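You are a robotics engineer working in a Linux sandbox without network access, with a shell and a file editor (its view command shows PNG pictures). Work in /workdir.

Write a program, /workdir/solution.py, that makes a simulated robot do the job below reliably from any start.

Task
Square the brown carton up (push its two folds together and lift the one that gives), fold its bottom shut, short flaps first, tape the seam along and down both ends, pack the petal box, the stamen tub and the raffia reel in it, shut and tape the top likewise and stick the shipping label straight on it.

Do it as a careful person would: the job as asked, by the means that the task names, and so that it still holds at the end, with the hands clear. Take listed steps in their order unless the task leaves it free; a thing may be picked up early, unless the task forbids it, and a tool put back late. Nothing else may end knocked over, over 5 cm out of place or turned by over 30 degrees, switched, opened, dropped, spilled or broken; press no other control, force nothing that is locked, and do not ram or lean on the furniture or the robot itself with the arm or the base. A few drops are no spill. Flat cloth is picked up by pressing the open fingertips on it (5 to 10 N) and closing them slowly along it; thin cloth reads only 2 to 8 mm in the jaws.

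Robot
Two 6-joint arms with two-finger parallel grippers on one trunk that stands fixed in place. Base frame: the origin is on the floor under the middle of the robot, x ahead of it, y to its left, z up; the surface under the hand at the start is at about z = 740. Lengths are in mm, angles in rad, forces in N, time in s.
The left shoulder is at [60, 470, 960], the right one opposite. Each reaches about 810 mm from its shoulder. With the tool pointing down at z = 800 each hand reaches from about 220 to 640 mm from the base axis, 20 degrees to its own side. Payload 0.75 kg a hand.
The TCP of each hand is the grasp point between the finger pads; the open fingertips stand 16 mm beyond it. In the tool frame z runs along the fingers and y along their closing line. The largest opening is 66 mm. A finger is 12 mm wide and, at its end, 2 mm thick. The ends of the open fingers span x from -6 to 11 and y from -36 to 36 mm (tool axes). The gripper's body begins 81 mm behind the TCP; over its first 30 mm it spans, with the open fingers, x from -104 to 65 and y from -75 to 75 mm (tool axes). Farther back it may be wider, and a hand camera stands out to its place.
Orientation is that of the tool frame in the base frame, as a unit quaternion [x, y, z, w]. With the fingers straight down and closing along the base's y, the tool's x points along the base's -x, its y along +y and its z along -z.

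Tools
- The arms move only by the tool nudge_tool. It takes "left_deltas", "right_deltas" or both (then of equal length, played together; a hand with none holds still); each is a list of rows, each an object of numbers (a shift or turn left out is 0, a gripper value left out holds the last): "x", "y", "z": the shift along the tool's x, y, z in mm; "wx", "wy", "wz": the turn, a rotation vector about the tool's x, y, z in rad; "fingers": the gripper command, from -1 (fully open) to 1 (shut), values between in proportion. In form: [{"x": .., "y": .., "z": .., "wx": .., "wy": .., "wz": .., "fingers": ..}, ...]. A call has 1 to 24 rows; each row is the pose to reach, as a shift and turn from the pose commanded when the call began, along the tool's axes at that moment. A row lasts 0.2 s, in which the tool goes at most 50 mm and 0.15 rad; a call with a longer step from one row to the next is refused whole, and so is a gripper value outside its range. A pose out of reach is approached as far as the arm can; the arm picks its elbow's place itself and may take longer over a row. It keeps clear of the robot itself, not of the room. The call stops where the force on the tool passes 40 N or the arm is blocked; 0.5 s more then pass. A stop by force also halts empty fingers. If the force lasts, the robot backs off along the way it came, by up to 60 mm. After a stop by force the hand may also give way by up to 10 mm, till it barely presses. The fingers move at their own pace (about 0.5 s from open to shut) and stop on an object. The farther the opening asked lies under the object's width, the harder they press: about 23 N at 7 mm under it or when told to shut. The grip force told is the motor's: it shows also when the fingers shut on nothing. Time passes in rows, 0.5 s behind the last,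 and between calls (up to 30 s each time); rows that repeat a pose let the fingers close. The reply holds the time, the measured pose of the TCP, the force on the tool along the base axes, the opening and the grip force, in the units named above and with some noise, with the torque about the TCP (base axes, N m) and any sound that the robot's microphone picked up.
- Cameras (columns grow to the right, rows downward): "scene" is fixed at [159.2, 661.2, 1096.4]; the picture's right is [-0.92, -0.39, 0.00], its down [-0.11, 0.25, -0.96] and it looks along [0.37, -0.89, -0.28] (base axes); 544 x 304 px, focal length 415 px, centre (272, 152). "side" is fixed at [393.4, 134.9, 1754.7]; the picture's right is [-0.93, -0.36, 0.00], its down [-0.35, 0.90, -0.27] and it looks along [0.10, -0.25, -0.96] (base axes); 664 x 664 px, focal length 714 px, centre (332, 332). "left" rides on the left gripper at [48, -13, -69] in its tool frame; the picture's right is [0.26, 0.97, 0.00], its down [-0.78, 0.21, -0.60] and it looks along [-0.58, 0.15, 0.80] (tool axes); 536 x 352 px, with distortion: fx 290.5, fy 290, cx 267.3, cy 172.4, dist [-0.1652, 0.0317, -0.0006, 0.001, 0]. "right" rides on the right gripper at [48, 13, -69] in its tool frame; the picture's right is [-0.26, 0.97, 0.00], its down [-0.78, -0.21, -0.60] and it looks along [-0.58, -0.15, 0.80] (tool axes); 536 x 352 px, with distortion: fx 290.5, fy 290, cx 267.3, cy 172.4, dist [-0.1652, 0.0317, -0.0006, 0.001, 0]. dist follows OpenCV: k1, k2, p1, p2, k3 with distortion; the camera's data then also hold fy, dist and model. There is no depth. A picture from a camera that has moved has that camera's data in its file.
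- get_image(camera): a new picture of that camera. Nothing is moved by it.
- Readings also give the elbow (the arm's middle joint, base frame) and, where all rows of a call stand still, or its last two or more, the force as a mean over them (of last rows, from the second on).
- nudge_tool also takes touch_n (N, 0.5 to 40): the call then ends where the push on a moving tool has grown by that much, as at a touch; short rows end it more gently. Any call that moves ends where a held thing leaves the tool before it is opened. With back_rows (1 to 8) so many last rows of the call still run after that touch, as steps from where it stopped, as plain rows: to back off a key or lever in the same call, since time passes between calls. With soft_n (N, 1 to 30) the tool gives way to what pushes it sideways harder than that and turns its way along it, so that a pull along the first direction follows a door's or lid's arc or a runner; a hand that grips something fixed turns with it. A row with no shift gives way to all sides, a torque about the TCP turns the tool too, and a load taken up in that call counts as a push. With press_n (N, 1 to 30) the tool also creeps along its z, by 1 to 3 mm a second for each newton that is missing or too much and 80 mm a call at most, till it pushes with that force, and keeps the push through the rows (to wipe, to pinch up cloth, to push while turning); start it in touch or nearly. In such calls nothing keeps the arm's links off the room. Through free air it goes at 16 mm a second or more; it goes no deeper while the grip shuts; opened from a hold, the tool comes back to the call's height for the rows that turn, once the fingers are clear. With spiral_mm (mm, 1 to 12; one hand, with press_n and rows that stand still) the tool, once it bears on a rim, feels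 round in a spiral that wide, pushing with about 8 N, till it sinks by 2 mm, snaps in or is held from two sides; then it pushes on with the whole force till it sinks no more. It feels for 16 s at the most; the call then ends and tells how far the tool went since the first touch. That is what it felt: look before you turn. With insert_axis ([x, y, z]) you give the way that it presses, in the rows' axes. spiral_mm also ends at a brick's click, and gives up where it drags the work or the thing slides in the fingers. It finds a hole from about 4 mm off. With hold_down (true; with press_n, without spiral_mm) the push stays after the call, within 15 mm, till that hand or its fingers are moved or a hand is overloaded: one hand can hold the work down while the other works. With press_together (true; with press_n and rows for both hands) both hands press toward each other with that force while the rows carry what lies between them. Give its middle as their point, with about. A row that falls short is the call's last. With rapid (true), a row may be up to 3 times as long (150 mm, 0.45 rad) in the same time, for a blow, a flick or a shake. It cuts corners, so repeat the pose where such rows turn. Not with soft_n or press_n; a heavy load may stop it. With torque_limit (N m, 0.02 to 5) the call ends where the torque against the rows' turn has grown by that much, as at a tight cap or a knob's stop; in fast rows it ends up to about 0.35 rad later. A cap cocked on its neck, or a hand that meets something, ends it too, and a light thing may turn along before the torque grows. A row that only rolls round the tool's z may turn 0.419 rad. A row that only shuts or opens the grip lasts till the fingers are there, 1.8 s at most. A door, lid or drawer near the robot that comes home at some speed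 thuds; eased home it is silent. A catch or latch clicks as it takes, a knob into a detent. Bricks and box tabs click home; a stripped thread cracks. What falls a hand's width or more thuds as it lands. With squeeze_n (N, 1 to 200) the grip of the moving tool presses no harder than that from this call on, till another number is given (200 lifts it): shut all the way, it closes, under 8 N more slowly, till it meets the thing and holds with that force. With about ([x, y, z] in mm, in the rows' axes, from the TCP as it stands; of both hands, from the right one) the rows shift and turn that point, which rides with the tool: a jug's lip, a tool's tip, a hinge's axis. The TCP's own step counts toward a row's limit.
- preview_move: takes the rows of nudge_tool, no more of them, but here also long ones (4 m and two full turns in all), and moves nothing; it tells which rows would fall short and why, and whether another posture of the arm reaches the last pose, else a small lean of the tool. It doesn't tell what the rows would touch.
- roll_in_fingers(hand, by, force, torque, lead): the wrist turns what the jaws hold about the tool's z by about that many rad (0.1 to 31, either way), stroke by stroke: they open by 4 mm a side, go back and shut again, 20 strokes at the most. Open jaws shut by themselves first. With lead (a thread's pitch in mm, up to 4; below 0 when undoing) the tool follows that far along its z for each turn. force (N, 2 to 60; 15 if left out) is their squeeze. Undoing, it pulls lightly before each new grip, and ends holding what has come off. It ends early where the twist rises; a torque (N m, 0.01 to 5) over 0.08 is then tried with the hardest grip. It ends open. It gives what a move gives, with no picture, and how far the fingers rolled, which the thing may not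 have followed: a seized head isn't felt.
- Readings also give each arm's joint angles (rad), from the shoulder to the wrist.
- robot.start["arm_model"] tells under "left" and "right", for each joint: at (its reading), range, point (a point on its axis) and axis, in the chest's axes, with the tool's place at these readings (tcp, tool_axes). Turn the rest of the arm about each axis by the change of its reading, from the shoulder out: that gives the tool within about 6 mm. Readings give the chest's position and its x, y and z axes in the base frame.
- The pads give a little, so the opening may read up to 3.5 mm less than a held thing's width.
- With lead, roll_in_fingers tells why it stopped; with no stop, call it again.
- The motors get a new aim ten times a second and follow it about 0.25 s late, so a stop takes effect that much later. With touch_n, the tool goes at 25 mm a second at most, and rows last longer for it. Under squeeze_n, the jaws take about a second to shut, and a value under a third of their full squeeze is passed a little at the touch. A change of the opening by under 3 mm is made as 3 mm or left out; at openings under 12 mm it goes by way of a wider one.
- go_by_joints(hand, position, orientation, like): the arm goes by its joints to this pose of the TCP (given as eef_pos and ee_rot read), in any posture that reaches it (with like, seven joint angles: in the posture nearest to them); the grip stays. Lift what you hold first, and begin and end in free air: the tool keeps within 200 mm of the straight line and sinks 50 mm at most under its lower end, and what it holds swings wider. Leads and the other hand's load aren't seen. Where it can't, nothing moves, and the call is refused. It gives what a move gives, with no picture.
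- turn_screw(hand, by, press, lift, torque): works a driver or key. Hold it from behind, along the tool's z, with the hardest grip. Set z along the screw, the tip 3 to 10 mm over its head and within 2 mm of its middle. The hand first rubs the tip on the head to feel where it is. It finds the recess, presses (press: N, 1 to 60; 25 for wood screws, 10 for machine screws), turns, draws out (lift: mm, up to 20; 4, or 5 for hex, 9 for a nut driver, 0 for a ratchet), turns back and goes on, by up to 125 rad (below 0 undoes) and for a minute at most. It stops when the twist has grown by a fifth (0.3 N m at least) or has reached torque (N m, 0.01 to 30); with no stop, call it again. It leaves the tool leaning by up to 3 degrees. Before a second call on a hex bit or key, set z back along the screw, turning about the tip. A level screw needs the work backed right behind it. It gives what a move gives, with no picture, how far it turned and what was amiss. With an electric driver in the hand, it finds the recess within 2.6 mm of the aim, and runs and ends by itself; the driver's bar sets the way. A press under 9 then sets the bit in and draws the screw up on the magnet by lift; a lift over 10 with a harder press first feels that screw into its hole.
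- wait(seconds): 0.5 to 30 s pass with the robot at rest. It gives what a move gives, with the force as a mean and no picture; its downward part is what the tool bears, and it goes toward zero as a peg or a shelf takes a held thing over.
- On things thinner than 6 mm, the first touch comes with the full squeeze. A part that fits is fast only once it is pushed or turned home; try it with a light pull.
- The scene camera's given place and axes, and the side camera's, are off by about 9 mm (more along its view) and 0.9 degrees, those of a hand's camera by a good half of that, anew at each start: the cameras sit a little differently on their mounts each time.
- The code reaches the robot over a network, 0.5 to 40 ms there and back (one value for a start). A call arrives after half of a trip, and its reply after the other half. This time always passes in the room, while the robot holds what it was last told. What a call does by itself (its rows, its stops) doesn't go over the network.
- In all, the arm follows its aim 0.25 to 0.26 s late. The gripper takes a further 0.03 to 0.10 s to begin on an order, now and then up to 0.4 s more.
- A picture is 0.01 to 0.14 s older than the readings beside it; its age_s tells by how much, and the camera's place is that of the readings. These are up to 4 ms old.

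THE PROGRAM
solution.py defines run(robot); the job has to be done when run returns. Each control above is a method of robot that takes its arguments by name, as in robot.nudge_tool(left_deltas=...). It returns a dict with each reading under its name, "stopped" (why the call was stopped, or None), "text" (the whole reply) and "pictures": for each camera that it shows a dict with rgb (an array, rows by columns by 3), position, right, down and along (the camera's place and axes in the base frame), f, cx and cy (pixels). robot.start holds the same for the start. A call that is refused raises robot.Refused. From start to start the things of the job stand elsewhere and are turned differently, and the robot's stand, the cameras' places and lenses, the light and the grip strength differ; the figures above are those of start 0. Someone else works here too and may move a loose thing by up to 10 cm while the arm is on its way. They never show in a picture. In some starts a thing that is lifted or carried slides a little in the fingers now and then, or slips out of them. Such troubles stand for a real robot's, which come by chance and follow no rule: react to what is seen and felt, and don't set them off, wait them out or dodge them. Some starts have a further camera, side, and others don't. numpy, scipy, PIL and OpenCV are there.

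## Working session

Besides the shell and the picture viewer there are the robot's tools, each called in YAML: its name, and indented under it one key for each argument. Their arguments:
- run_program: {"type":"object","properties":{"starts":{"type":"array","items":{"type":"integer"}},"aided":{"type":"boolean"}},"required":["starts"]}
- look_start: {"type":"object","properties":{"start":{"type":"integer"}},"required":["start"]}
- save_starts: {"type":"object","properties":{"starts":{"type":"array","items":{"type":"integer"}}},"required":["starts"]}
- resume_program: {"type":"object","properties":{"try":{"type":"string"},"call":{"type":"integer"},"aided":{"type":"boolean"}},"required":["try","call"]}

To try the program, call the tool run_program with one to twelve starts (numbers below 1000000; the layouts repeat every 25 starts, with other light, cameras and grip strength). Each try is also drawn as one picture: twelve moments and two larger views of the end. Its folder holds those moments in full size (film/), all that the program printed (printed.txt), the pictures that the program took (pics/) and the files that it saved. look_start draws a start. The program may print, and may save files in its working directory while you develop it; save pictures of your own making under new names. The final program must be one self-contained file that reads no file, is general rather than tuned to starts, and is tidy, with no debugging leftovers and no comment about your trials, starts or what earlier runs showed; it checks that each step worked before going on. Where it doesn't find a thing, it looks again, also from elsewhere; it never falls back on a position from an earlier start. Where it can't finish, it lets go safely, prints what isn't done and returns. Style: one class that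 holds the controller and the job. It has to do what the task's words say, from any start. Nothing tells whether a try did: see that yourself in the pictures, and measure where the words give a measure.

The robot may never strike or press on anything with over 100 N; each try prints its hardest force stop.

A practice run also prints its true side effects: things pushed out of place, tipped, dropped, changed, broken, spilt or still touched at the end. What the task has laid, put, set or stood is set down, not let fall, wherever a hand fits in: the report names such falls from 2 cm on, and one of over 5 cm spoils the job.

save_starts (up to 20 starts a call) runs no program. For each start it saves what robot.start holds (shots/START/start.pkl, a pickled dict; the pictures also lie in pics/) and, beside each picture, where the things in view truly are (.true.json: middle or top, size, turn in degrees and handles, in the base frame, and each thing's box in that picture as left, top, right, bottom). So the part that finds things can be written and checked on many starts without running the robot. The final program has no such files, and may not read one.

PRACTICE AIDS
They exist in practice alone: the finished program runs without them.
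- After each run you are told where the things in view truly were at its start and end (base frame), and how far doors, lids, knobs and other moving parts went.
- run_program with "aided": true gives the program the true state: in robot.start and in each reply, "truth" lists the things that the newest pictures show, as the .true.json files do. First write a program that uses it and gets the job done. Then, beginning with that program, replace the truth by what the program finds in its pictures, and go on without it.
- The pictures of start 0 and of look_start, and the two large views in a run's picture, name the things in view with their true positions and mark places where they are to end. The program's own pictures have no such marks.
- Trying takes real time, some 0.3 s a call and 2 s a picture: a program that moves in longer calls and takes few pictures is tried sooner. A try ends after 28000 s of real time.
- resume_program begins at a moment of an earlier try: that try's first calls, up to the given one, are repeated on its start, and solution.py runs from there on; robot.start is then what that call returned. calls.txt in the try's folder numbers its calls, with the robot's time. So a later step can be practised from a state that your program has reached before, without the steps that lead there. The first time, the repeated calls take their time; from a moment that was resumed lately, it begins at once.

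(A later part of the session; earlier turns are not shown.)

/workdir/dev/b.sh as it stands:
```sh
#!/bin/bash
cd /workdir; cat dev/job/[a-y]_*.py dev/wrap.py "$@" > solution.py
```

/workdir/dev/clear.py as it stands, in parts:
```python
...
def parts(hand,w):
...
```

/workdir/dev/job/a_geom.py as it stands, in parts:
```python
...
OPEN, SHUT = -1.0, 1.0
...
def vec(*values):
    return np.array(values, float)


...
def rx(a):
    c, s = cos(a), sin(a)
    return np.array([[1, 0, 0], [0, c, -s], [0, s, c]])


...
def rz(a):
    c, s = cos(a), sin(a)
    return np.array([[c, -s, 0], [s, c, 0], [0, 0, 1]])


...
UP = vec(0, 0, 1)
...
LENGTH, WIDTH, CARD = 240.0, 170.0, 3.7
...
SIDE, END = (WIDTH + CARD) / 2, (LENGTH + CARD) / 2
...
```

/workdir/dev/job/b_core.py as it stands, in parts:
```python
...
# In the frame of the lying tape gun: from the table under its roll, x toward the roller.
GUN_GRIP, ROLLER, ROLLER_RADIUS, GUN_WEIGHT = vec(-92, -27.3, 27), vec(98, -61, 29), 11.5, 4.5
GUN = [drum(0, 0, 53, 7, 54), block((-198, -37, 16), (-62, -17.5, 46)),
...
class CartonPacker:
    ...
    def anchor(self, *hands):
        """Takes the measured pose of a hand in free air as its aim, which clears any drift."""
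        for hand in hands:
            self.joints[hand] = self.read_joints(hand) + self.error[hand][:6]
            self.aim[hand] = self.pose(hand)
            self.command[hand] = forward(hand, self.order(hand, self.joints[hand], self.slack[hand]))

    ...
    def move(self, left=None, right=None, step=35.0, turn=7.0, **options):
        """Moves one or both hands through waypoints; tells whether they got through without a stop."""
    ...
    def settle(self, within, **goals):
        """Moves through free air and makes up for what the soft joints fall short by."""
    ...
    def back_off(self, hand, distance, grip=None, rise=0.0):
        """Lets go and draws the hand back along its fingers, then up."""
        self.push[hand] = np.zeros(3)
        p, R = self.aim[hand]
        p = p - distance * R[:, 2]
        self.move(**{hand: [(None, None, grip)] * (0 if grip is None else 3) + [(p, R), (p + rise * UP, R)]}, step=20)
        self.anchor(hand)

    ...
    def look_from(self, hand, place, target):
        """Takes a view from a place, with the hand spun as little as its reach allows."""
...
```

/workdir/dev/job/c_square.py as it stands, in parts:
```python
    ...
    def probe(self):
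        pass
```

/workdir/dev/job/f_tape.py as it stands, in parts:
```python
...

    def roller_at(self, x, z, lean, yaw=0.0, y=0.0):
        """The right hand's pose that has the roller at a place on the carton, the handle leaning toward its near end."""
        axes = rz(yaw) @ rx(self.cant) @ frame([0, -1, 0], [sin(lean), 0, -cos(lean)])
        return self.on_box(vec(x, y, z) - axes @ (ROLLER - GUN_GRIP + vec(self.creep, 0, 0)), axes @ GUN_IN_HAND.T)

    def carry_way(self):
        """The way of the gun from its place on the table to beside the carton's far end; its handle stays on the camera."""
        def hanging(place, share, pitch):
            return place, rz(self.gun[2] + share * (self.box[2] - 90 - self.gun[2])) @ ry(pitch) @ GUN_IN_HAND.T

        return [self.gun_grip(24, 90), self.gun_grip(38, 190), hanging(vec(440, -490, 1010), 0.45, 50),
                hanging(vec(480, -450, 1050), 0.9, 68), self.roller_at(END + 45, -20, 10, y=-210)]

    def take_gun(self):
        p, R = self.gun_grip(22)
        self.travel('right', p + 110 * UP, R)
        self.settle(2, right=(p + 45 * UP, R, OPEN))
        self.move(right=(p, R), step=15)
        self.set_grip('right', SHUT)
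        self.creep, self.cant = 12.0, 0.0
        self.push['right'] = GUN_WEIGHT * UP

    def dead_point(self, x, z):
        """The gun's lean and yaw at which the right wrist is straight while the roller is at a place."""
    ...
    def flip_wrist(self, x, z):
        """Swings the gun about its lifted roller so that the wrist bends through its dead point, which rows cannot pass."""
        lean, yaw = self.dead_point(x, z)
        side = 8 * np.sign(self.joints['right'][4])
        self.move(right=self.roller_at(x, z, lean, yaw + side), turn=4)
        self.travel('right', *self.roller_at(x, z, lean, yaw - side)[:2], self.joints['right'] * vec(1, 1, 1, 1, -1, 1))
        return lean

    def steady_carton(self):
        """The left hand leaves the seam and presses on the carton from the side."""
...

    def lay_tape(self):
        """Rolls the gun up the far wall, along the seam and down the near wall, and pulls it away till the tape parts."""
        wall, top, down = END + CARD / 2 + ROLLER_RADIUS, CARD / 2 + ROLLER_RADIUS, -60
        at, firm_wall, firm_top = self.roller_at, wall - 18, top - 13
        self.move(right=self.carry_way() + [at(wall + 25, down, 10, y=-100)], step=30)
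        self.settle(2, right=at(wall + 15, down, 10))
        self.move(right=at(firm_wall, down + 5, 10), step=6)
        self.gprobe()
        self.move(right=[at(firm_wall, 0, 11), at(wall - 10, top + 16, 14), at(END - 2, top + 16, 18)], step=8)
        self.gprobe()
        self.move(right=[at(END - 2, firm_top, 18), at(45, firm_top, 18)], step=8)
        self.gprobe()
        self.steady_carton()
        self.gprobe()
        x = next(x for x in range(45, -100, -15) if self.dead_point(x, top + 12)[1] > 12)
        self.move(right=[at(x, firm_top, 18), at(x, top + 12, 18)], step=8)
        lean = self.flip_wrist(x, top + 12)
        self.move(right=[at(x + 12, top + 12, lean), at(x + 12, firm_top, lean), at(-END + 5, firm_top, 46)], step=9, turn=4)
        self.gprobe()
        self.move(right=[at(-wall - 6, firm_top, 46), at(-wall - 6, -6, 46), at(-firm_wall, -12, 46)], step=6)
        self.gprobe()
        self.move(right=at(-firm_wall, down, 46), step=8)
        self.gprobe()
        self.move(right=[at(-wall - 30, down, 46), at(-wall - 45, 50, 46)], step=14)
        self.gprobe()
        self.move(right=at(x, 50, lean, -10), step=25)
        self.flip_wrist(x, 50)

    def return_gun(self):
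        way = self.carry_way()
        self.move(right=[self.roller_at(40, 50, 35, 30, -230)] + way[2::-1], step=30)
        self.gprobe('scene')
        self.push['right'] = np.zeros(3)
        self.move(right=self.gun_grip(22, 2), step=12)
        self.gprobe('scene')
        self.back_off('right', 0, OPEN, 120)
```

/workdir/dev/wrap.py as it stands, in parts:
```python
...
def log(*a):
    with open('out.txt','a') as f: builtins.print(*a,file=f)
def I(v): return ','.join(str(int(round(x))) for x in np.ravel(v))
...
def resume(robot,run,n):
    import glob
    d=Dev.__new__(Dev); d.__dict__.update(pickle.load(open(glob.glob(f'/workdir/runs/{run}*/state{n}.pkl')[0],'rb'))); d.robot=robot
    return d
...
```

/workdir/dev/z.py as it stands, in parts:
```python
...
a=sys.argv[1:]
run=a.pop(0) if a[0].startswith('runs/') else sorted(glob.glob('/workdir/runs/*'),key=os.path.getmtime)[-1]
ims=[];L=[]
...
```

View /workdir/tmp/a.png

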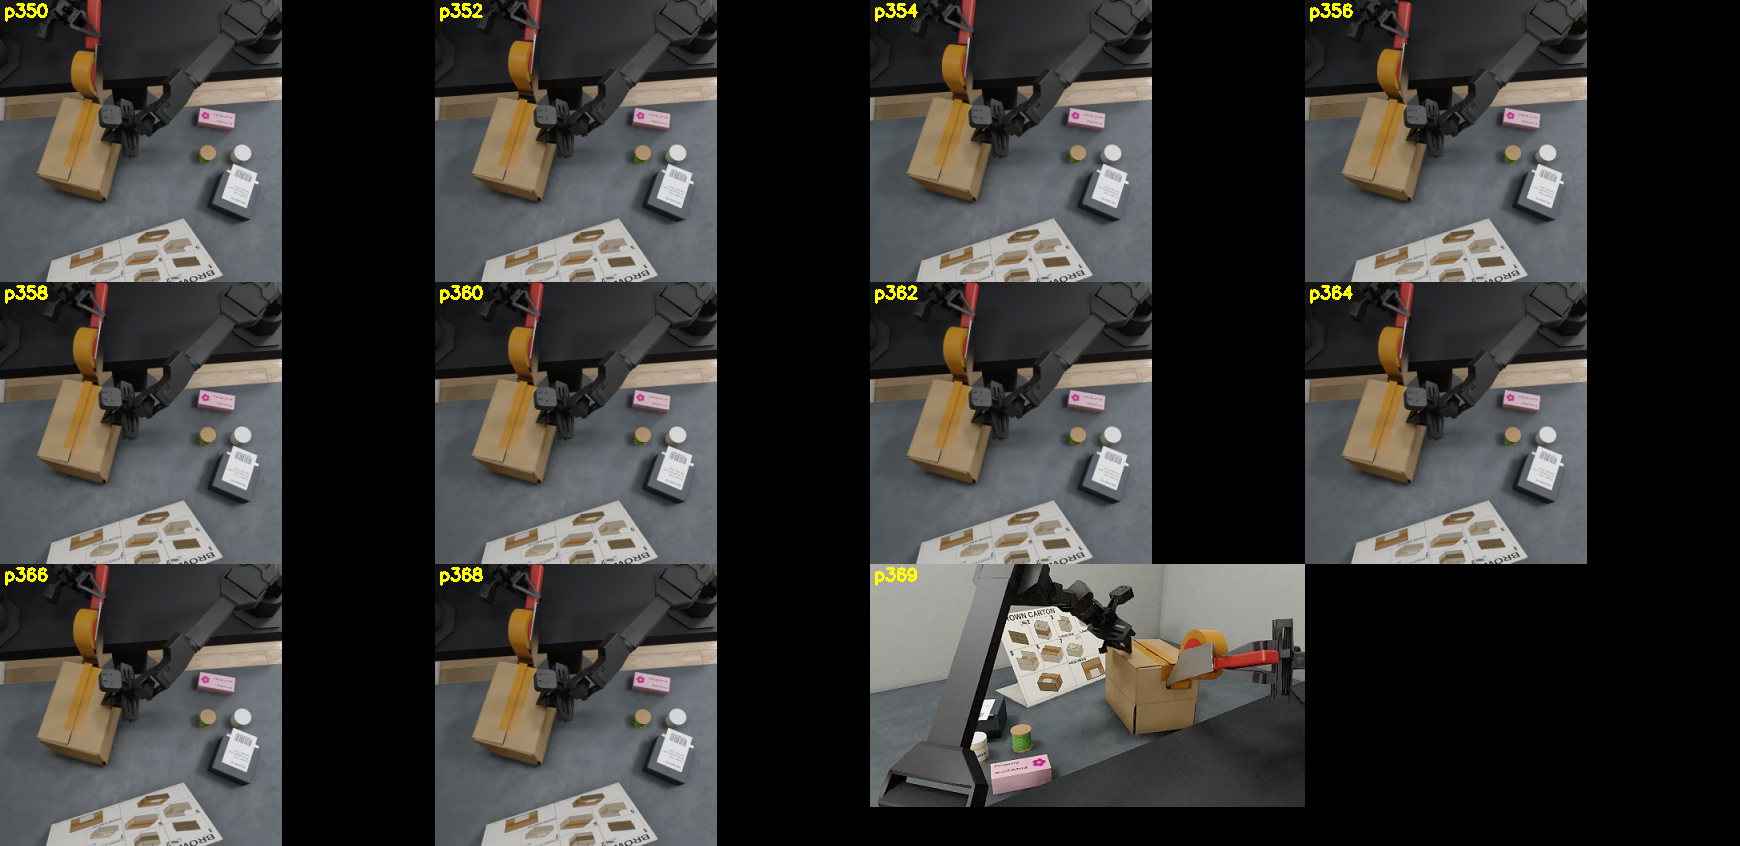

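```bash
cd /workdir; python3 - <<'E'
import cv2,numpy as np,glob
r='runs/076_start9/'
def crop(f,x,y,w=220,z=2): return cv2.resize(cv2.imread(f)[y:y+w,x:x+w],None,fx=z,fy=z,interpolation=cv2.INTER_CUBIC)
a=np.hstack([crop(r+f'p{n}.png',60,270) for n in (323,327,333,339)])
b=np.hstack([crop(r+f'p{n}.png',60,270) for n in (341,344)]+[crop(r+'p369.png',300,80,110,4),crop(r+'p350.png',150,180,110,4)])
cv2.imwrite('tmp/a.png',(255*(np.vstack([a,b])/255.)**0.7).astype(np.uint8))
E
```

```text
(no output)
```

View /workdir/tmp/a.png

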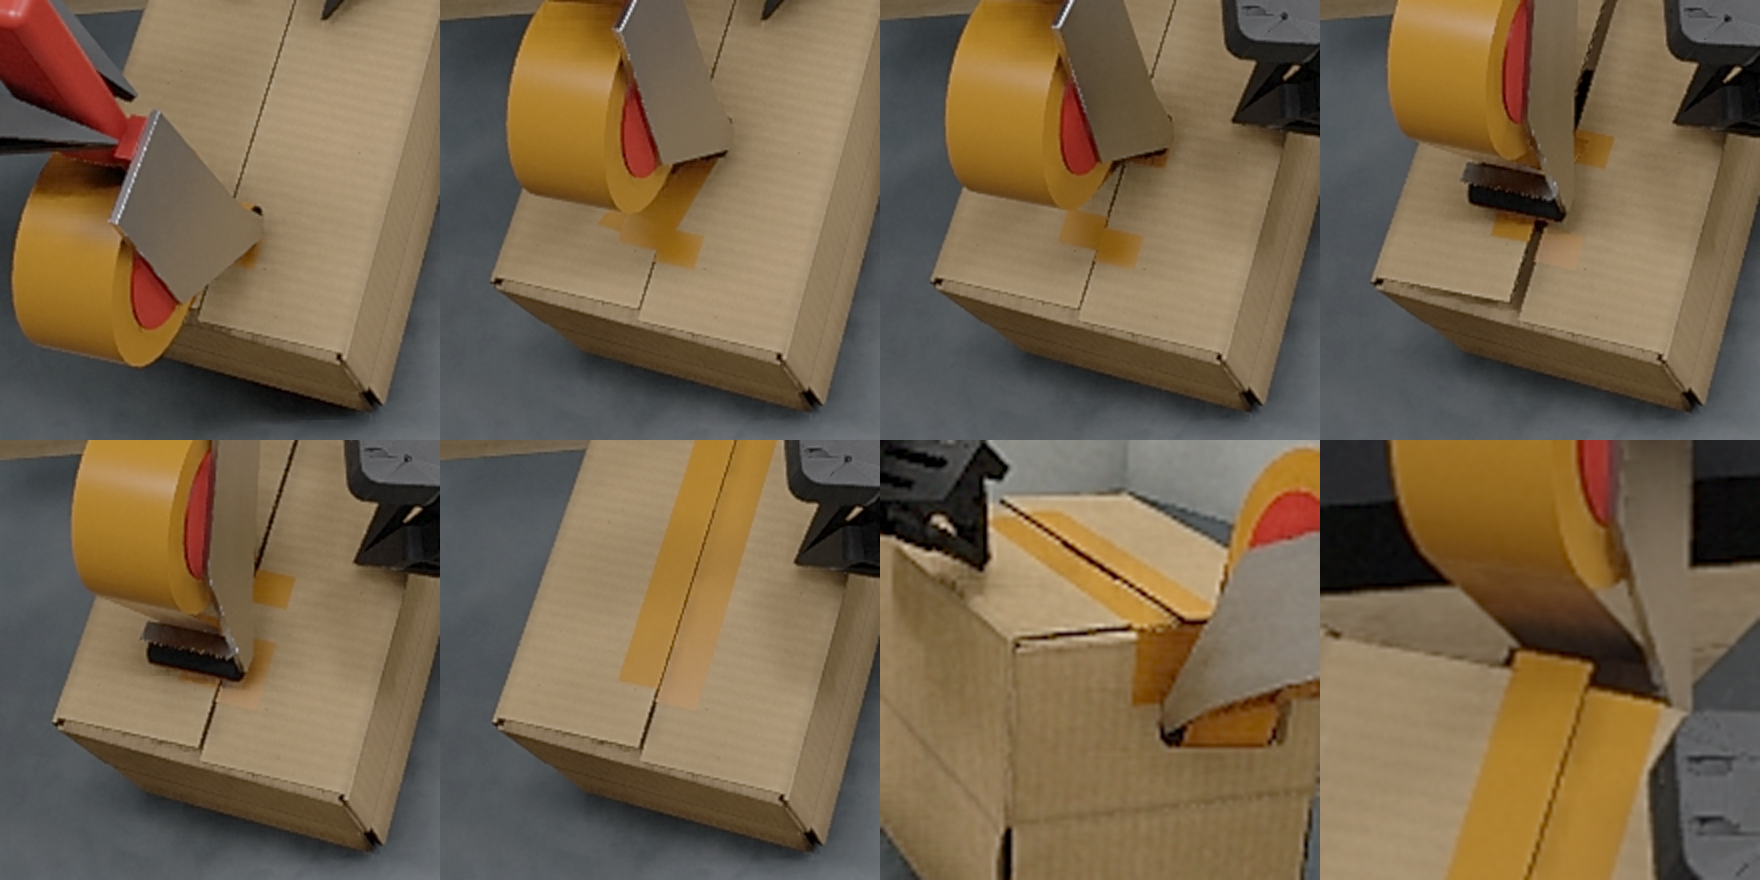

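```bash
cd /workdir; python3 - <<'E'
f='dev/job/f_tape.py'; s=open(f).read()
s=s.replace("def roller_at(self, x, z, lean, yaw=0.0, y=0.0):","def roller_at(self, x, z, lean, yaw=0.0, cant=0.0, y=0.0):").replace("rx(self.cant)","rx(cant)").replace("self.creep, self.cant = 12.0, 0.0","self.creep = 13.0")
i=s.index("    def lay_tape"); j=s.index("    def return_gun")
s=s[:i]+'''    def roll(self, way, axis):
        """Rolls the gun through (x, z, lean); it rocks about an axis on the way, as tape sticks only under a level roller."""
        rocking, poses = itertools.cycle((0, 1.3, 2.7, 4, 2.7, 1.3, 0, -1.3, -2.7, -4, -2.7, -1.3)), []
        for start, end in zip(way, way[1:]):
            count = int(np.linalg.norm(np.subtract(end, start)) / 3) + 1
            poses += [self.roller_at(*station, **{axis: next(rocking)}) for station in np.linspace(start, end, count + 1)[1:]]
        self.move(right=poses)
        log('roll', way[-1]); self.gprobe()

    def lay_tape(self):
        """Rolls the gun up the far wall, along the seam and down the near wall, and pulls it away till the tape parts."""
        wall, top, at = END + CARD / 2 + ROLLER_RADIUS, CARD / 2 + ROLLER_RADIUS, self.roller_at
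        self.move(right=self.carry_way() + [at(wall + 25, -58, 10, y=-100)], step=30)
        self.settle(2, right=at(wall + 18, -58, 9))
        self.move(right=at(wall - 28, -58, 0), step=8)
        self.anchor('right')
        self.roll([(wall - 28, -58, 0), (wall - 32, -45, -1), (wall - 32, 0, -1)], 'yaw')
        self.move(right=at(wall - 5, top + 14, 8), step=8)
        self.settle(2, right=at(105, top + 10, 15))
        self.roll([(105, top + 10, 15), (105, top - 9, 15), (122, top - 9, 15), (25, top - 9, 18)], 'cant')
        self.steady_carton()
        self.gprobe()
        x = next(x for x in range(45, -100, -15) if self.dead_point(x, top + 14)[1] > 12)
        self.move(right=at(x, top + 14, 18), step=8)
        lean = self.flip_wrist(x, top + 14)
        self.roll([(x, top + 14, lean), (x, top - 12, lean), (-wall - 5, top - 12, 56)], 'cant')
        self.roll([(-wall - 5, top - 12, 56), (-wall + 15, 12, 56), (-wall + 18, -30, 56)], 'yaw')
        self.move(right=[at(-wall - 12, -20, 48), at(-wall - 25, 65, 42)], step=14)
        self.gprobe()
        self.move(right=at(x, 65, lean, -10), step=25)
        self.flip_wrist(x, 65)

'''+s[j:]
s=s.replace("self.roller_at(40, 50, 35, 30, -230)","self.roller_at(40, 65, 35, 30, y=-230)").replace("self.roller_at(END + 45, -20, 10, y=-210)","self.roller_at(END + 45, -20, 10, 0, -2, -210)")
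open(f,'w').write(s)
f='dev/job/b_core.py'; s=open(f).read()
s=s.replace("vec(98, -61, 29), 11.5","vec(98, -61, 37), 11.5")
open(f,'w').write(s)
E
cat > dev/f4.py <<'E'
def main(robot):
    d=resume(robot,'073_start9',311); d.creep=13
    d.lay_tape(); d.return_gun(); d.back_off('left',40,OPEN,100); d.probe(); d.probe(cam='scene')
    c=vec(*d.box[:2],d.rim); d.look_from('right',c+rz(d.box[2])@(200,-160,120),c)
E
dev/b.sh dev/f4.py; python3 dev/mock.py 073_start9 311
cat > dev/s.sh <<'E'
#!/bin/bash
# short log of the last run
cd /workdir; r=$(ls -td runs/* | head -1); echo $r; sed 's/^\(\[[0-9]*\]\) l p=.*r p=\(.*gun\)/\1 r p=\2/; s/\(roller=[-0-9,]*\) .*(/\1 (/' $r/out.txt | cut -c1-220
E
chmod +x dev/s.sh
```

```text
mock ok
```

resume_program:
  try: "073_start9"
  call: 311
  aided: true

```text
start 9: the program ran to its end; ended at 392 s after 44 calls; force stops 0; side effects: none; picture: runs/077_start9/film.png
truly, at the start (base frame, mm): brown carton middle [433.0, -36.0, 742.0], turned -104.0 degrees; petal box middle [319.0, 286.0, 760.0], turned -106.0 degrees; brown carton inside top [390.0, -25.0, 828.0], turned -104.0 degrees; stamen tub middle [453.0, 343.0, 769.0], turned -90.0 degrees; raffia reel middle [442.0, 235.0, 765.0], turned -84.0 degrees; shipping label middle [560.0, 308.0, 815.0], turned -118.0 degrees; brown carton left bottom flap middle [354.0, 19.0, 749.0], turned to 0.0 degrees (shut 90.0, open 0.0); brown carton front bottom flap middle [342.0, -14.0, 742.0], turned to 0.0 degrees (shut 90.0, open 0.0); brown carton left wall middle [441.0, -2.0, 749.0], turned to 2.0 degrees (shut 90.0, open 0.0); brown carton back bottom flap middle [302.0, -179.0, 752.0], turned to 0.0 degrees (shut 90.0, open 0.0); brown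 carton back wall middle [393.0, -201.0, 752.0], turned to 178.0 degrees (shut 90.0, open 0.0); brown carton left top flap middle [529.0, -23.0, 749.0], turned to 0.0 degrees (shut 90.0, open 0.0); brown carton front top flap middle [524.0, -58.0, 742.0], turned to 0.0 degrees (shut 90.0, open 0.0); brown carton back top flap middle [484.0, -223.0, 752.0], turned to 0.0 degrees (shut 90.0, open 0.0); label feeder middle [583.0, 296.0, 777.0], turned -118.0 degrees; carton leaflet middle [776.0, -47.0, 873.0], turned -77.0 degrees
truly, at the end (base frame, mm): brown carton middle [449.0, -61.0, 876.0], turned 163.0 degrees; petal box middle [319.0, 286.0, 760.0], turned -106.0 degrees; brown carton inside top [423.0, -144.0, 921.0], turned 163.0 degrees; stamen tub middle [453.0, 343.0, 769.0], turned -90.0 degrees; raffia reel middle [442.0, 235.0, 765.0], turned -84.0 degrees; shipping label middle [560.0, 308.0, 815.0], turned -118.0 degrees; brown carton front bottom flap middle [439.0, -94.0, 953.0], turned to 53.0 degrees (shut 90.0, open 0.0); brown carton left bottom flap middle [496.0, -165.0, 924.0], turned to 88.9 degrees (shut 90.0, open 0.0); brown carton back bottom flap middle [402.0, -192.0, 953.0], turned to 52.9 degrees (shut 90.0, open 0.0); brown carton left wall middle [537.0, -180.0, 876.0], turned to 87.8 degrees (shut 90.0, open 0.0); brown carton right bottom flap middle [345.0, -121.0, 924.0], turned to 88.9 degrees (shut 90.0, open 0.0); brown carton back wall middle [391.0, -225.0, 876.0], turned to 92.2 degrees (shut 90.0, open 0.0); brown carton right wall middle [304.0, -107.0, 876.0], turned to 87.8 degrees (shut 90.0, open 0.0); brown carton left top flap middle [537.0, -180.0, 787.0], turned to -0.2 degrees (shut 90.0, open 0.0); brown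 carton back top flap middle [392.0, -224.0, 783.0], turned to 0.8 degrees (shut 90.0, open 0.0); brown carton front top flap middle [449.0, -63.0, 783.0], turned to 2.2 degrees (shut 90.0, open 0.0)
truly, parts that move: brown carton left bottom flap turns from 90 (shut) to 0 (open) degrees: 0 at the start, 0 to 90 on the way, 88.9 at the end; brown carton front bottom flap turns from 90 (shut) to 0 (open) degrees: 0 at the start, 0 to 90.3 on the way, 53 at the end; brown carton left wall turns from 90 (shut) to 0 (open) degrees: 2 at the start, 2 to 87.8 on the way, 87.8 at the end; brown carton back bottom flap turns from 90 (shut) to 0 (open) degrees: 0 at the start, 0 to 90.3 on the way, 52.9 at the end; brown carton back wall turns from 90 (shut) to 0 (open) degrees: 178 at the start, 92.2 to 178 on the way, 92.2 at the end; brown carton left top flap turns from 90 (shut) to 0 (open) degrees: 0 at the start, -0.2 to 0 on the way, -0.2 at the end; brown carton front top flap turns from 90 (shut) to 0 (open) degrees: 0 at the start, -0.7 to 2.2 on the way, 2.2 at the end; brown carton back top flap turns from 90 (shut) to 0 (open) degrees: 0 at the start, 0 to 0.8 on the way, 0.8 at the end
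```

```bash
cd /workdir; dev/s.sh; python3 - <<'E'
import cv2,numpy as np,glob,re
r=sorted(glob.glob('runs/*'))[-1]+'/'
ps=sorted(glob.glob(r+'p*.png'),key=lambda f:int(re.findall(r'p(\d+)\.png',f)[0]))
a=cv2.imread(ps[-2])[150:502,0:352]; b=cv2.resize(cv2.imread(ps[-1])[60:236,270:446],None,fx=2,fy=2); c=cv2.imread(sorted(glob.glob(r+'pics/*right.png'))[-1])
cv2.imwrite('tmp/a.png',(255*(np.hstack([a,b,c])/255.)**0.8).astype(np.uint8))
E
```

```text
runs/077_start9
  TEXT 316 ['heard: rip']
roll (103.19999999999999, 0, -1)
[317] r p=562,-182,1118 e=5,0,-11 F=16,3,-2 w=23.8 t=320 gun h=15,1,10 tw=9 pv=2 roller=137,4,-15 (448,-68,876 163 90)
  TEXT 322 ['heard: snap, rip']
roll (25, 4.35, 18)
[323] r p=423,-125,1143 e=0,-3,9 F=-5,-4,-6 w=22.0 t=334 gun h=17,3,12 tw=3 pv=5 roller=45,18,13 (448,-67,876 163 90)
[329] r p=422,-123,1144 e=-1,-1,10 F=-3,-2,-3 w=22.0 t=342 gun h=18,3,13 tw=2 pv=5 roller=43,21,14 (448,-67,876 163 90)
  TEXT 332 ['heard: rip']
roll (-140.2, 1.3499999999999996, 56)
[336] r p=149,-47,1072 e=1,1,2 F=0,6,-4 w=22.0 t=361 gun h=17,2,12 tw=3 pv=4 roller=-133,15,6 (448,-67,876 163 90)
roll (-117.19999999999999, -30, 56)
[338] r p=172,-46,1050 e=-1,2,11 F=-2,7,2 w=23.2 t=366 gun h=17,0,10 tw=9 pv=3 roller=-89,14,14 (448,-67,876 163 90)
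[340] r p=166,-52,1164 e=0,2,-2 F=-1,2,-8 w=21.8 t=369 gun h=17,4,11 tw=2 pv=1 roller=-155,3,63 (448,-67,876 163 90)
[346] r p=502,-510,859 e=-1,0,2 F=2,0,-1 w=21.8 t=381 gun h=18,3,4 tw=1 pv=1 roller=373,-262,-153 (448,-68,876 163 90)
[348] r p=503,-511,771 e=0,-1,2 F=1,0,2 w=22.0 t=383 gun h=13,5,-10 tw=-0 pv=-20 roller=386,-258,-161 (448,-68,876 163 90)
[351] l p=432,-46,1066 e=0,0,0 F=-5,7,-4 r p=502,-513,889 e=0,-2,2 F=1,-1,-5 w 88 B 53 53 89 89 T 2 ? ? 0 (449,-61,876 163 90)
[352] l p=432,-46,1066 e=0,0,0 F=-5,7,-4 r p=502,-513,889 e=0,-2,2 F=1,-1,-5 w 88 B 53 53 89 89 T 2 ? ? 0 (449,-61,876 163 90)
```

View /workdir/tmp/a.png

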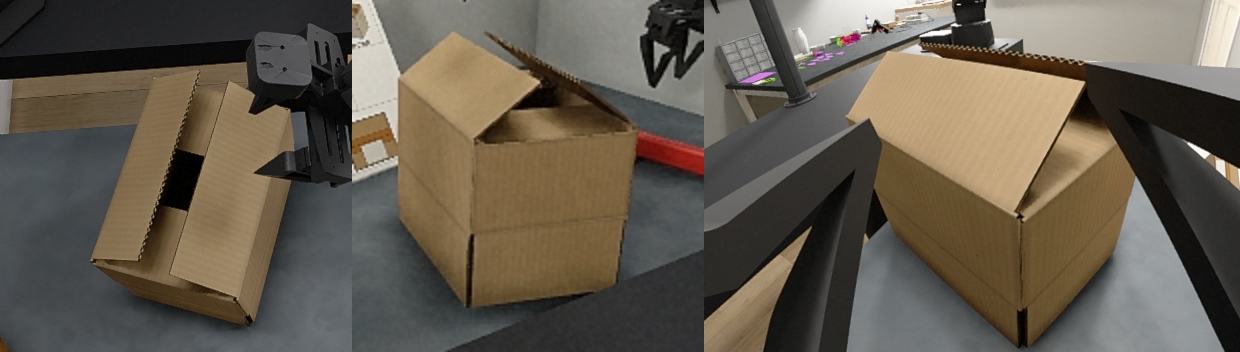

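```bash
cd /workdir; python3 - <<'E'
import cv2,numpy as np,glob
r='runs/077_start9/'
def crop(f,x,y,w=300,z=1.3): return cv2.resize(cv2.imread(f)[y:y+w,x:x+w],None,fx=z,fy=z,interpolation=cv2.INTER_CUBIC)
a=np.hstack([crop(r+f'p{n}.png',40,200) for n in (322,328,335,339)])
cv2.imwrite('tmp/a.png',(255*(a/255.)**0.7).astype(np.uint8))
E
grep -n "heard" -r runs/077_start9/calls.txt | head; sed -n '1,3p;355,400p' runs/077_start9/calls.txt | cut -c1-150
```

```text
1 1.2 s go_by_joints
2 2.5 s go_by_joints
3 2.5 s get_image
355 391.6 s get_image
```

View /workdir/tmp/a.png

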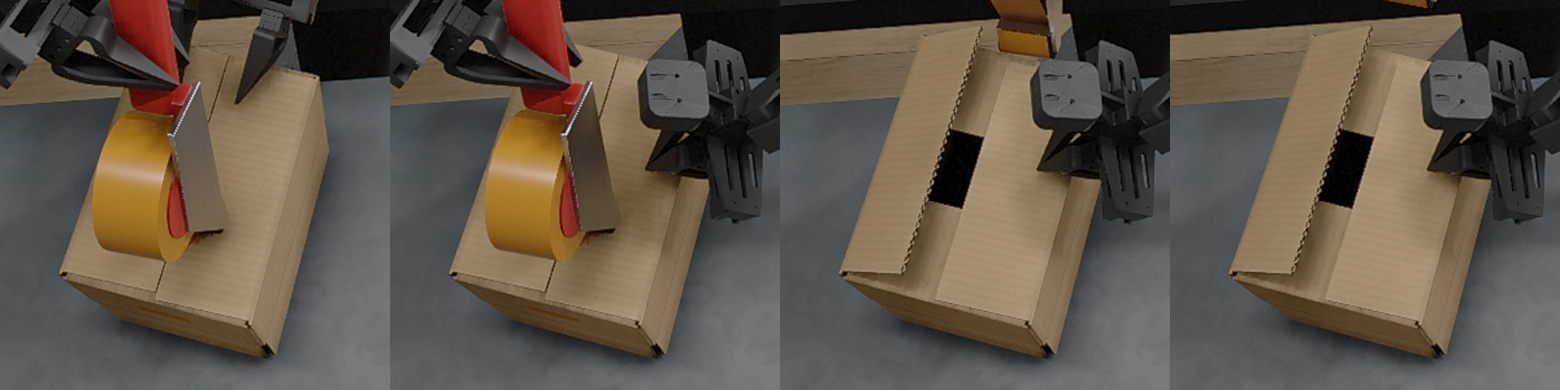

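```bash
cd /workdir; sed -i 's/vec(98, -61, 37), 11.5/vec(98, -61, 31), 11.5/' dev/job/b_core.py; cat > dev/f5.py <<'E'
def main(robot):
    d=resume(robot,'073_start9',311); d.creep=13
    wall, top = END + CARD / 2 + ROLLER_RADIUS, CARD / 2 + ROLLER_RADIUS
    at=d.roller_at
    def go(*a,step=6):
        d.move(right=at(*a),step=step,turn=4); log('cmd',I(a)); d.gprobe()
    d.move(right=d.carry_way() + [at(wall + 25, 40, 15, y=-100)], step=30)
    d.settle(1.5, right=at(112, top+10, 18)); d.gprobe()
    go(112,top-3,18); go(85,top-3,18); go(85,top-12,18); go(45,top-12,18)
    d.move(right=at(45,top+10,18)); d.settle(1.5,right=at(30,top+10,18,0,3.5)); go(30,top-3,18,0,3.5); go(-15,top-3,18,0,3.5)
    d.move(right=[at(-15,top+20,18),at(40,top+20,10,y=-100)]); d.gprobe()
    d.settle(2, right=[at(wall+25,top+20,10,y=-100),at(wall+18,-52,9)][0]); d.settle(2,right=at(wall+18,-52,9))
    for o in (10,20,30,40,50):
        go(wall-o,-52,6-o*0.25); d.anchor('right')
    go(wall-50,-10,-6)
    d.move(right=at(wall+40,40,9)); d.gprobe()
E
dev/b.sh dev/f5.py; python3 dev/mock.py 073_start9 311
```

```text
mock ok
```

resume_program:
  try: "073_start9"
  call: 311
  aided: true

```text
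start 9: the program ran to its end; ended at 347 s after 44 calls; force stops 0; side effects: carton back bottom is still touched; carton front bottom is still touched; tape gun is still touched; picture: runs/078_start9/film.png
truly, at the start (base frame, mm): brown carton middle [433.0, -36.0, 742.0], turned -104.0 degrees; petal box middle [319.0, 286.0, 760.0], turned -106.0 degrees; brown carton inside top [390.0, -25.0, 828.0], turned -104.0 degrees; stamen tub middle [453.0, 343.0, 769.0], turned -90.0 degrees; raffia reel middle [442.0, 235.0, 765.0], turned -84.0 degrees; shipping label middle [560.0, 308.0, 815.0], turned -118.0 degrees; brown carton left bottom flap middle [354.0, 19.0, 749.0], turned to 0.0 degrees (shut 90.0, open 0.0); brown carton front bottom flap middle [342.0, -14.0, 742.0], turned to 0.0 degrees (shut 90.0, open 0.0); brown carton left wall middle [441.0, -2.0, 749.0], turned to 2.0 degrees (shut 90.0, open 0.0); brown carton back bottom flap middle [302.0, -179.0, 752.0], turned to 0.0 degrees (shut 90.0, open 0.0); brown carton back wall middle [393.0, -201.0, 752.0], turned to 178.0 degrees (shut 90.0, open 0.0); brown carton left top flap middle [529.0, -23.0, 749.0], turned to 0.0 degrees (shut 90.0, open 0.0); brown carton front top flap middle [524.0, -58.0, 742.0], turned to 0.0 degrees (shut 90.0, open 0.0); brown carton back top flap middle [484.0, -223.0, 752.0], turned to 0.0 degrees (shut 90.0, open 0.0); label feeder middle [583.0, 296.0, 777.0], turned -118.0 degrees; carton leaflet middle [776.0, -47.0, 873.0], turned -77.0 degrees
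truly, at the end (base frame, mm): brown carton middle [448.0, -67.0, 876.0], turned 163.0 degrees; petal box middle [319.0, 286.0, 760.0], turned -106.0 degrees; brown carton inside top [423.0, -150.0, 921.0], turned 163.0 degrees; stamen tub middle [453.0, 343.0, 769.0], turned -90.0 degrees; raffia reel middle [442.0, 235.0, 765.0], turned -84.0 degrees; shipping label middle [560.0, 308.0, 815.0], turned -118.0 degrees; brown carton right bottom flap middle [344.0, -127.0, 923.0], turned to 90.0 degrees (shut 90.0, open 0.0); brown carton right wall middle [303.0, -113.0, 876.0], turned to 87.8 degrees (shut 90.0, open 0.0); red tape gun middle [608.0, -211.0, 1103.0], turned 7.0 degrees; brown carton back bottom flap middle [403.0, -190.0, 927.0], turned to 90.3 degrees (shut 90.0, open 0.0); brown carton front bottom flap middle [436.0, -108.0, 927.0], turned to 90.3 degrees (shut 90.0, open 0.0); brown carton back wall middle [391.0, -231.0, 876.0], turned to 92.2 degrees (shut 90.0, open 0.0); brown carton right top flap middle [304.0, -112.0, 786.0], turned to 0.4 degrees (shut 90.0, open 0.0); brown carton left bottom flap middle [495.0, -171.0, 923.0], turned to 90.0 degrees (shut 90.0, open 0.0); brown carton front top flap middle [448.0, -67.0, 783.0], turned to 0.2 degrees (shut 90.0, open 0.0); brown carton left wall middle [536.0, -185.0, 876.0], turned to 87.8 degrees (shut 90.0, open 0.0)
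truly, parts that move: brown carton left bottom flap turns from 90 (shut) to 0 (open) degrees: 0 at the start, 0 to 90 on the way, 90 at the end; brown carton front bottom flap turns from 90 (shut) to 0 (open) degrees: 0 at the start, 0 to 90.3 on the way, 90.3 at the end; brown carton left wall turns from 90 (shut) to 0 (open) degrees: 2 at the start, 2 to 87.8 on the way, 87.8 at the end; brown carton back bottom flap turns from 90 (shut) to 0 (open) degrees: 0 at the start, 0 to 90.3 on the way, 90.3 at the end; brown carton back wall turns from 90 (shut) to 0 (open) degrees: 178 at the start, 92.2 to 178 on the way, 92.2 at the end; brown carton left top flap turns from 90 (shut) to 0 (open) degrees: 0 at the start, 0 to 0 on the way, 0 at the end; brown carton front top flap turns from 90 (shut) to 0 (open) degrees: 0 at the start, -0.7 to 0.2 on the way, 0.2 at the end; brown carton back top flap turns from 90 (shut) to 0 (open) degrees: 0 at the start, 0 to 0 on the way, 0 at the end
```

```bash
cd /workdir; dev/s.sh; cat > dev/c.py <<'E'
"""c.py x y w zoom idx... : crops of the last run's probe pictures (negative idx from the end)"""
import cv2,numpy as np,glob,re,sys
r=sorted(glob.glob('/workdir/runs/*'))[-1]+'/'
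ps=sorted(glob.glob(r+'p[0-9]*.png'),key=lambda f:int(re.findall(r'p(\d+)\.png',f)[0]))
x,y,w=map(int,sys.argv[1:4]); z=float(sys.argv[4]); ims=[]
for k in map(int,sys.argv[5:]):
    f=ps[k] if k<100 else r+f'p{k}.png'
    i=np.zeros((w,w,3),np.uint8); c=cv2.imread(f)[y:y+w,x:x+w]; i[:c.shape[0],:c.shape[1]]=c
    i=cv2.resize(i,None,fx=z,fy=z,interpolation=cv2.INTER_CUBIC); cv2.putText(i,f.split('/')[-1],(3,14),0,.5,(0,255,255),1); ims.append(i)
n=min(4,len(ims)); ims+=[0*ims[0]]*(-len(ims)%n)
cv2.imwrite('/workdir/tmp/a.png',(255*(np.vstack([np.hstack(ims[i:i+n]) for i in range(0,len(ims),n)])/255.)**0.7).astype(np.uint8))
E
python3 dev/c.py 40 240 260 1.6 7 -1
```

```text
runs/078_start9
[319] r p=500,-168,1153 e=1,0,-1 F=4,0,-5 w=21.8 t=317 gun h=13,5,10 tw=-0 pv=1 roller=114,-3,23 (448,-68,876 163 90)
cmd 112,10,18
[321] r p=499,-166,1143 e=0,1,2 F=8,4,0 w=21.8 t=318 gun h=13,6,10 tw=-0 pv=1 roller=113,1,13 (448,-68,876 163 90)
cmd 85,10,18
[323] r p=474,-159,1143 e=0,0,2 F=10,4,0 w=21.8 t=320 gun h=13,5,10 tw=0 pv=1 roller=89,-1,13 (448,-68,876 163 90)
  TEXT 324 ['heard: rip']
cmd 85,1,18
[325] r p=473,-158,1143 e=0,1,11 F=6,2,6 w=21.8 t=321 gun h=14,5,9 tw=-0 pv=0 roller=91,0,13 (448,-67,876 163 90)
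  TEXT 326 ['heard: rip']
cmd 45,1,18
[327] r p=436,-148,1142 e=0,-1,9 F=8,3,4 w=21.8 t=323 gun h=13,5,10 tw=-0 pv=1 roller=52,-2,13 (448,-67,876 163 90)
  TEXT 334 ['heard: rip']
cmd 30,10,18,0,4
[335] r p=417,-153,1143 e=-1,2,2 F=2,1,5 w=21.8 t=329 gun h=13,5,9 tw=-0 pv=1 roller=31,-1,13 (449,-67,876 163 90)
cmd -15,10,18,0,4
[337] r p=375,-142,1143 e=0,-1,1 F=7,3,2 w=21.8 t=331 gun h=12,5,10 tw=0 pv=1 roller=-10,-5,14 (449,-67,876 163 90)
  TEXT 338 ['heard: rip, snap']
[339] r p=427,-249,1163 e=-1,0,-3 F=-7,-1,-8 w=21.8 t=333 gun h=14,5,10 tw=0 pv=1 roller=44,-106,30 (449,-67,876 163 90)
cmd 125,-52,4
[343] r p=563,-190,1082 e=2,-2,2 F=-8,-4,-7 w=21.8 t=340 gun h=13,6,10 tw=0 pv=1 roller=139,-6,-50 (449,-67,876 163 90)
cmd 115,-52,1
[345] r p=563,-192,1080 e=3,-5,1 F=-6,-4,-6 w=22.0 t=341 gun h=14,4,9 tw=2 pv=1 roller=135,-6,-53 (448,-67,876 163 90)
cmd 105,-52,-2
[347] r p=562,-190,1078 e=2,-3,0 F=-6,-5,-7 w=23.2 t=342 gun h=15,1,9 tw=7 pv=2 roller=137,-2,-56 (448,-67,876 163 90)
cmd 95,-52,-4
[349] r p=558,-185,1077 e=0,1,1 F=-6,-5,-7 w=24.4 t=343 gun h=16,0,9 tw=11 pv=1 roller=139,0,-58 (448,-67,876 163 90)
cmd 85,-52,-6
[351] r p=558,-187,1076 e=1,0,3 F=0,-2,-4 w=24.6 t=344 gun h=16,-1,9 tw=13 pv=1 roller=139,-1,-58 (448,-67,876 163 90)
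cmd 85,-10,-6
[353] r p=556,-186,1117 e=1,0,1 F=-2,-4,-10 w=25.2 t=346 gun h=16,-1,9 tw=14 pv=0 roller=139,-7,-17 (448,-67,877 163 90)
[355] r p=589,-192,1165 e=-1,6,-8 F=-14,-4,-10 w=22.0 t=347 gun h=18,4,12 tw=3 pv=4 roller=168,9,28 (448,-67,876 163 90)
```

View /workdir/tmp/a.png

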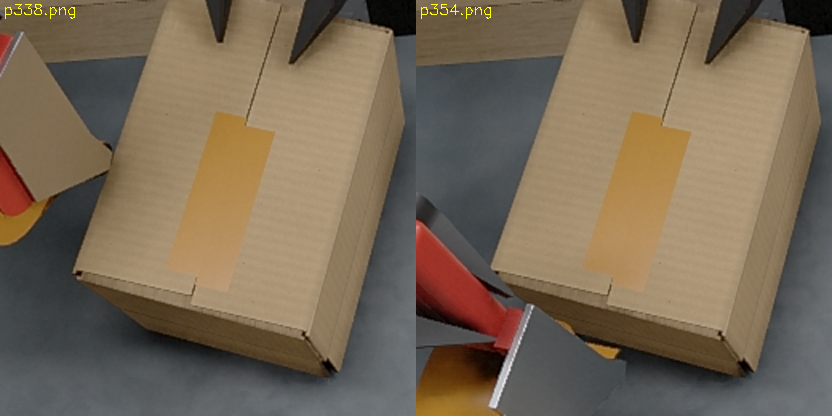

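```bash
cd /workdir
cat > dev/f5.py <<'E'
def main(robot):
    d=resume(robot,'073_start9',311); d.creep=13
    wall, top = END + CARD / 2 + ROLLER_RADIUS, CARD / 2 + ROLLER_RADIUS
    at=d.roller_at
    def go(*a,step=8,look=True):
        d.move(right=at(*a),step=step,turn=step/1.5); log('cmd',I(a))
        if look: d.gprobe()
    def press(f): d.push['right']=(GUN_WEIGHT-f)*UP
    d.move(right=d.carry_way() + [at(wall + 25, -48, 10, y=-100)], step=30)
    for z in (-46,-28,-10):
        d.settle(3,right=at(wall+10,z,9)); go(wall-35,z,-1,step=15)
    d.move(right=at(wall+5,top+14,9)); d.settle(2,right=at(110,top+8,15))
    press(8); go(110,top-2,15,step=5); go(25,top-2,18)
    d.steady_carton(); d.gprobe(); press(0)
    x=40
    go(x,top+14,18,look=False)
    lean=d.flip_wrist(x,top+14)
    press(6); go(x,top-8,lean); go(-wall-15,top-8,58); press(0)
    for z in (5,-15,-30):
        d.settle(3,right=at(-wall-18,z,60)); d.gprobe(); go(-wall+18,z,60,step=36)
    go(-wall-12,-20,48,step=14,look=False); go(-wall-25,65,42,step=14); d.probe(cam='scene')
    d.move(right=at(x, 65, lean, -10), step=25); d.flip_wrist(x,65)
    d.return_gun(); d.back_off('left',40,OPEN,100); d.probe(); d.probe(cam='scene')
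    c=vec(*d.box[:2],d.rim); d.look_from('right',c+rz(d.box[2])@(200,-160,120),c)
E
dev/b.sh dev/f5.py; python3 dev/mock.py 073_start9 311
cat > dev/t.py <<'E'
import cv2,numpy as np,glob,re
r=sorted(glob.glob('/workdir/runs/*'))[-1]+'/'
ps=sorted(glob.glob(r+'p[0-9]*.png'),key=lambda f:int(re.findall(r'p(\d+)\.png',f)[0]))
a=cv2.imread(ps[-2])[150:502,0:352]; b=cv2.resize(cv2.imread(ps[-1])[60:236,270:446],None,fx=2,fy=2); c=cv2.imread(sorted(glob.glob(r+'pics/*right.png'))[-1])
cv2.imwrite('/workdir/tmp/a.png',(255*(np.hstack([a,b,c])/255.)**0.8).astype(np.uint8))
E
```

```text
mock ok
```

resume_program:
  try: "073_start9"
  call: 311
  aided: true

```text
start 9: the program ran to its end; ended at 379 s after 63 calls; force stops 0; side effects: none; picture: runs/079_start9/film.png
truly, at the start (base frame, mm): brown carton middle [433.0, -36.0, 742.0], turned -104.0 degrees; petal box middle [319.0, 286.0, 760.0], turned -106.0 degrees; brown carton inside top [390.0, -25.0, 828.0], turned -104.0 degrees; stamen tub middle [453.0, 343.0, 769.0], turned -90.0 degrees; raffia reel middle [442.0, 235.0, 765.0], turned -84.0 degrees; shipping label middle [560.0, 308.0, 815.0], turned -118.0 degrees; brown carton left bottom flap middle [354.0, 19.0, 749.0], turned to 0.0 degrees (shut 90.0, open 0.0); brown carton front bottom flap middle [342.0, -14.0, 742.0], turned to 0.0 degrees (shut 90.0, open 0.0); brown carton left wall middle [441.0, -2.0, 749.0], turned to 2.0 degrees (shut 90.0, open 0.0); brown carton back bottom flap middle [302.0, -179.0, 752.0], turned to 0.0 degrees (shut 90.0, open 0.0); brown carton back wall middle [393.0, -201.0, 752.0], turned to 178.0 degrees (shut 90.0, open 0.0); brown carton left top flap middle [529.0, -23.0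, 749.0], turned to 0.0 degrees (shut 90.0, open 0.0); brown carton front top flap middle [524.0, -58.0, 742.0], turned to 0.0 degrees (shut 90.0, open 0.0); brown carton back top flap middle [484.0, -223.0, 752.0], turned to 0.0 degrees (shut 90.0, open 0.0); label feeder middle [583.0, 296.0, 777.0], turned -118.0 degrees; carton leaflet middle [776.0, -47.0, 873.0], turned -77.0 degrees
truly, at the end (base frame, mm): brown carton middle [455.0, -69.0, 876.0], turned 164.0 degrees; petal box middle [319.0, 286.0, 760.0], turned -106.0 degrees; brown carton inside top [431.0, -153.0, 921.0], turned 164.0 degrees; stamen tub middle [453.0, 343.0, 769.0], turned -90.0 degrees; raffia reel middle [442.0, 235.0, 765.0], turned -84.0 degrees; shipping label middle [560.0, 308.0, 815.0], turned -118.0 degrees; brown carton left bottom flap middle [504.0, -172.0, 923.0], turned to 90.0 degrees (shut 90.0, open 0.0); brown carton front bottom flap middle [443.0, -111.0, 927.0], turned to 90.2 degrees (shut 90.0, open 0.0); brown carton back bottom flap middle [413.0, -193.0, 927.0], turned to 90.0 degrees (shut 90.0, open 0.0); brown carton left wall middle [545.0, -186.0, 876.0], turned to 87.8 degrees (shut 90.0, open 0.0); brown carton right bottom flap middle [352.0, -132.0, 923.0], turned to 90.0 degrees (shut 90.0, open 0.0); brown carton back wall middle [401.0, -235.0, 876.0], turned to 92.2 degrees (shut 90.0, open 0.0); brown carton right wall middle [311.0, -118.0, 876.0], turned to 87.8 degrees (shut 90.0, open 0.0); brown carton left top flap middle [546.0, -186.0, 787.0], turned to -0.2 degrees (shut 90.0, open 0.0); brown carton back top flap middle [402.0, -234.0, 783.0], turned to 1.3 degrees (shut 90.0, open 0.0); brown carton front top flap middle [455.0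, -69.0, 783.0], turned to -0.1 degrees (shut 90.0, open 0.0)
truly, parts that move: brown carton left bottom flap turns from 90 (shut) to 0 (open) degrees: 0 at the start, 0 to 90 on the way, 90 at the end; brown carton front bottom flap turns from 90 (shut) to 0 (open) degrees: 0 at the start, 0 to 90.3 on the way, 90.2 at the end; brown carton left wall turns from 90 (shut) to 0 (open) degrees: 2 at the start, 2 to 87.8 on the way, 87.8 at the end; brown carton back bottom flap turns from 90 (shut) to 0 (open) degrees: 0 at the start, 0 to 90.3 on the way, 90 at the end; brown carton back wall turns from 90 (shut) to 0 (open) degrees: 178 at the start, 92.2 to 178 on the way, 92.2 at the end; brown carton left top flap turns from 90 (shut) to 0 (open) degrees: 0 at the start, -0.2 to 0 on the way, -0.2 at the end; brown carton front top flap turns from 90 (shut) to 0 (open) degrees: 0 at the start, -0.7 to 0 on the way, -0.1 at the end; brown carton back top flap turns from 90 (shut) to 0 (open) degrees: 0 at the start, 0 to 1.3 on the way, 1.3 at the end
```

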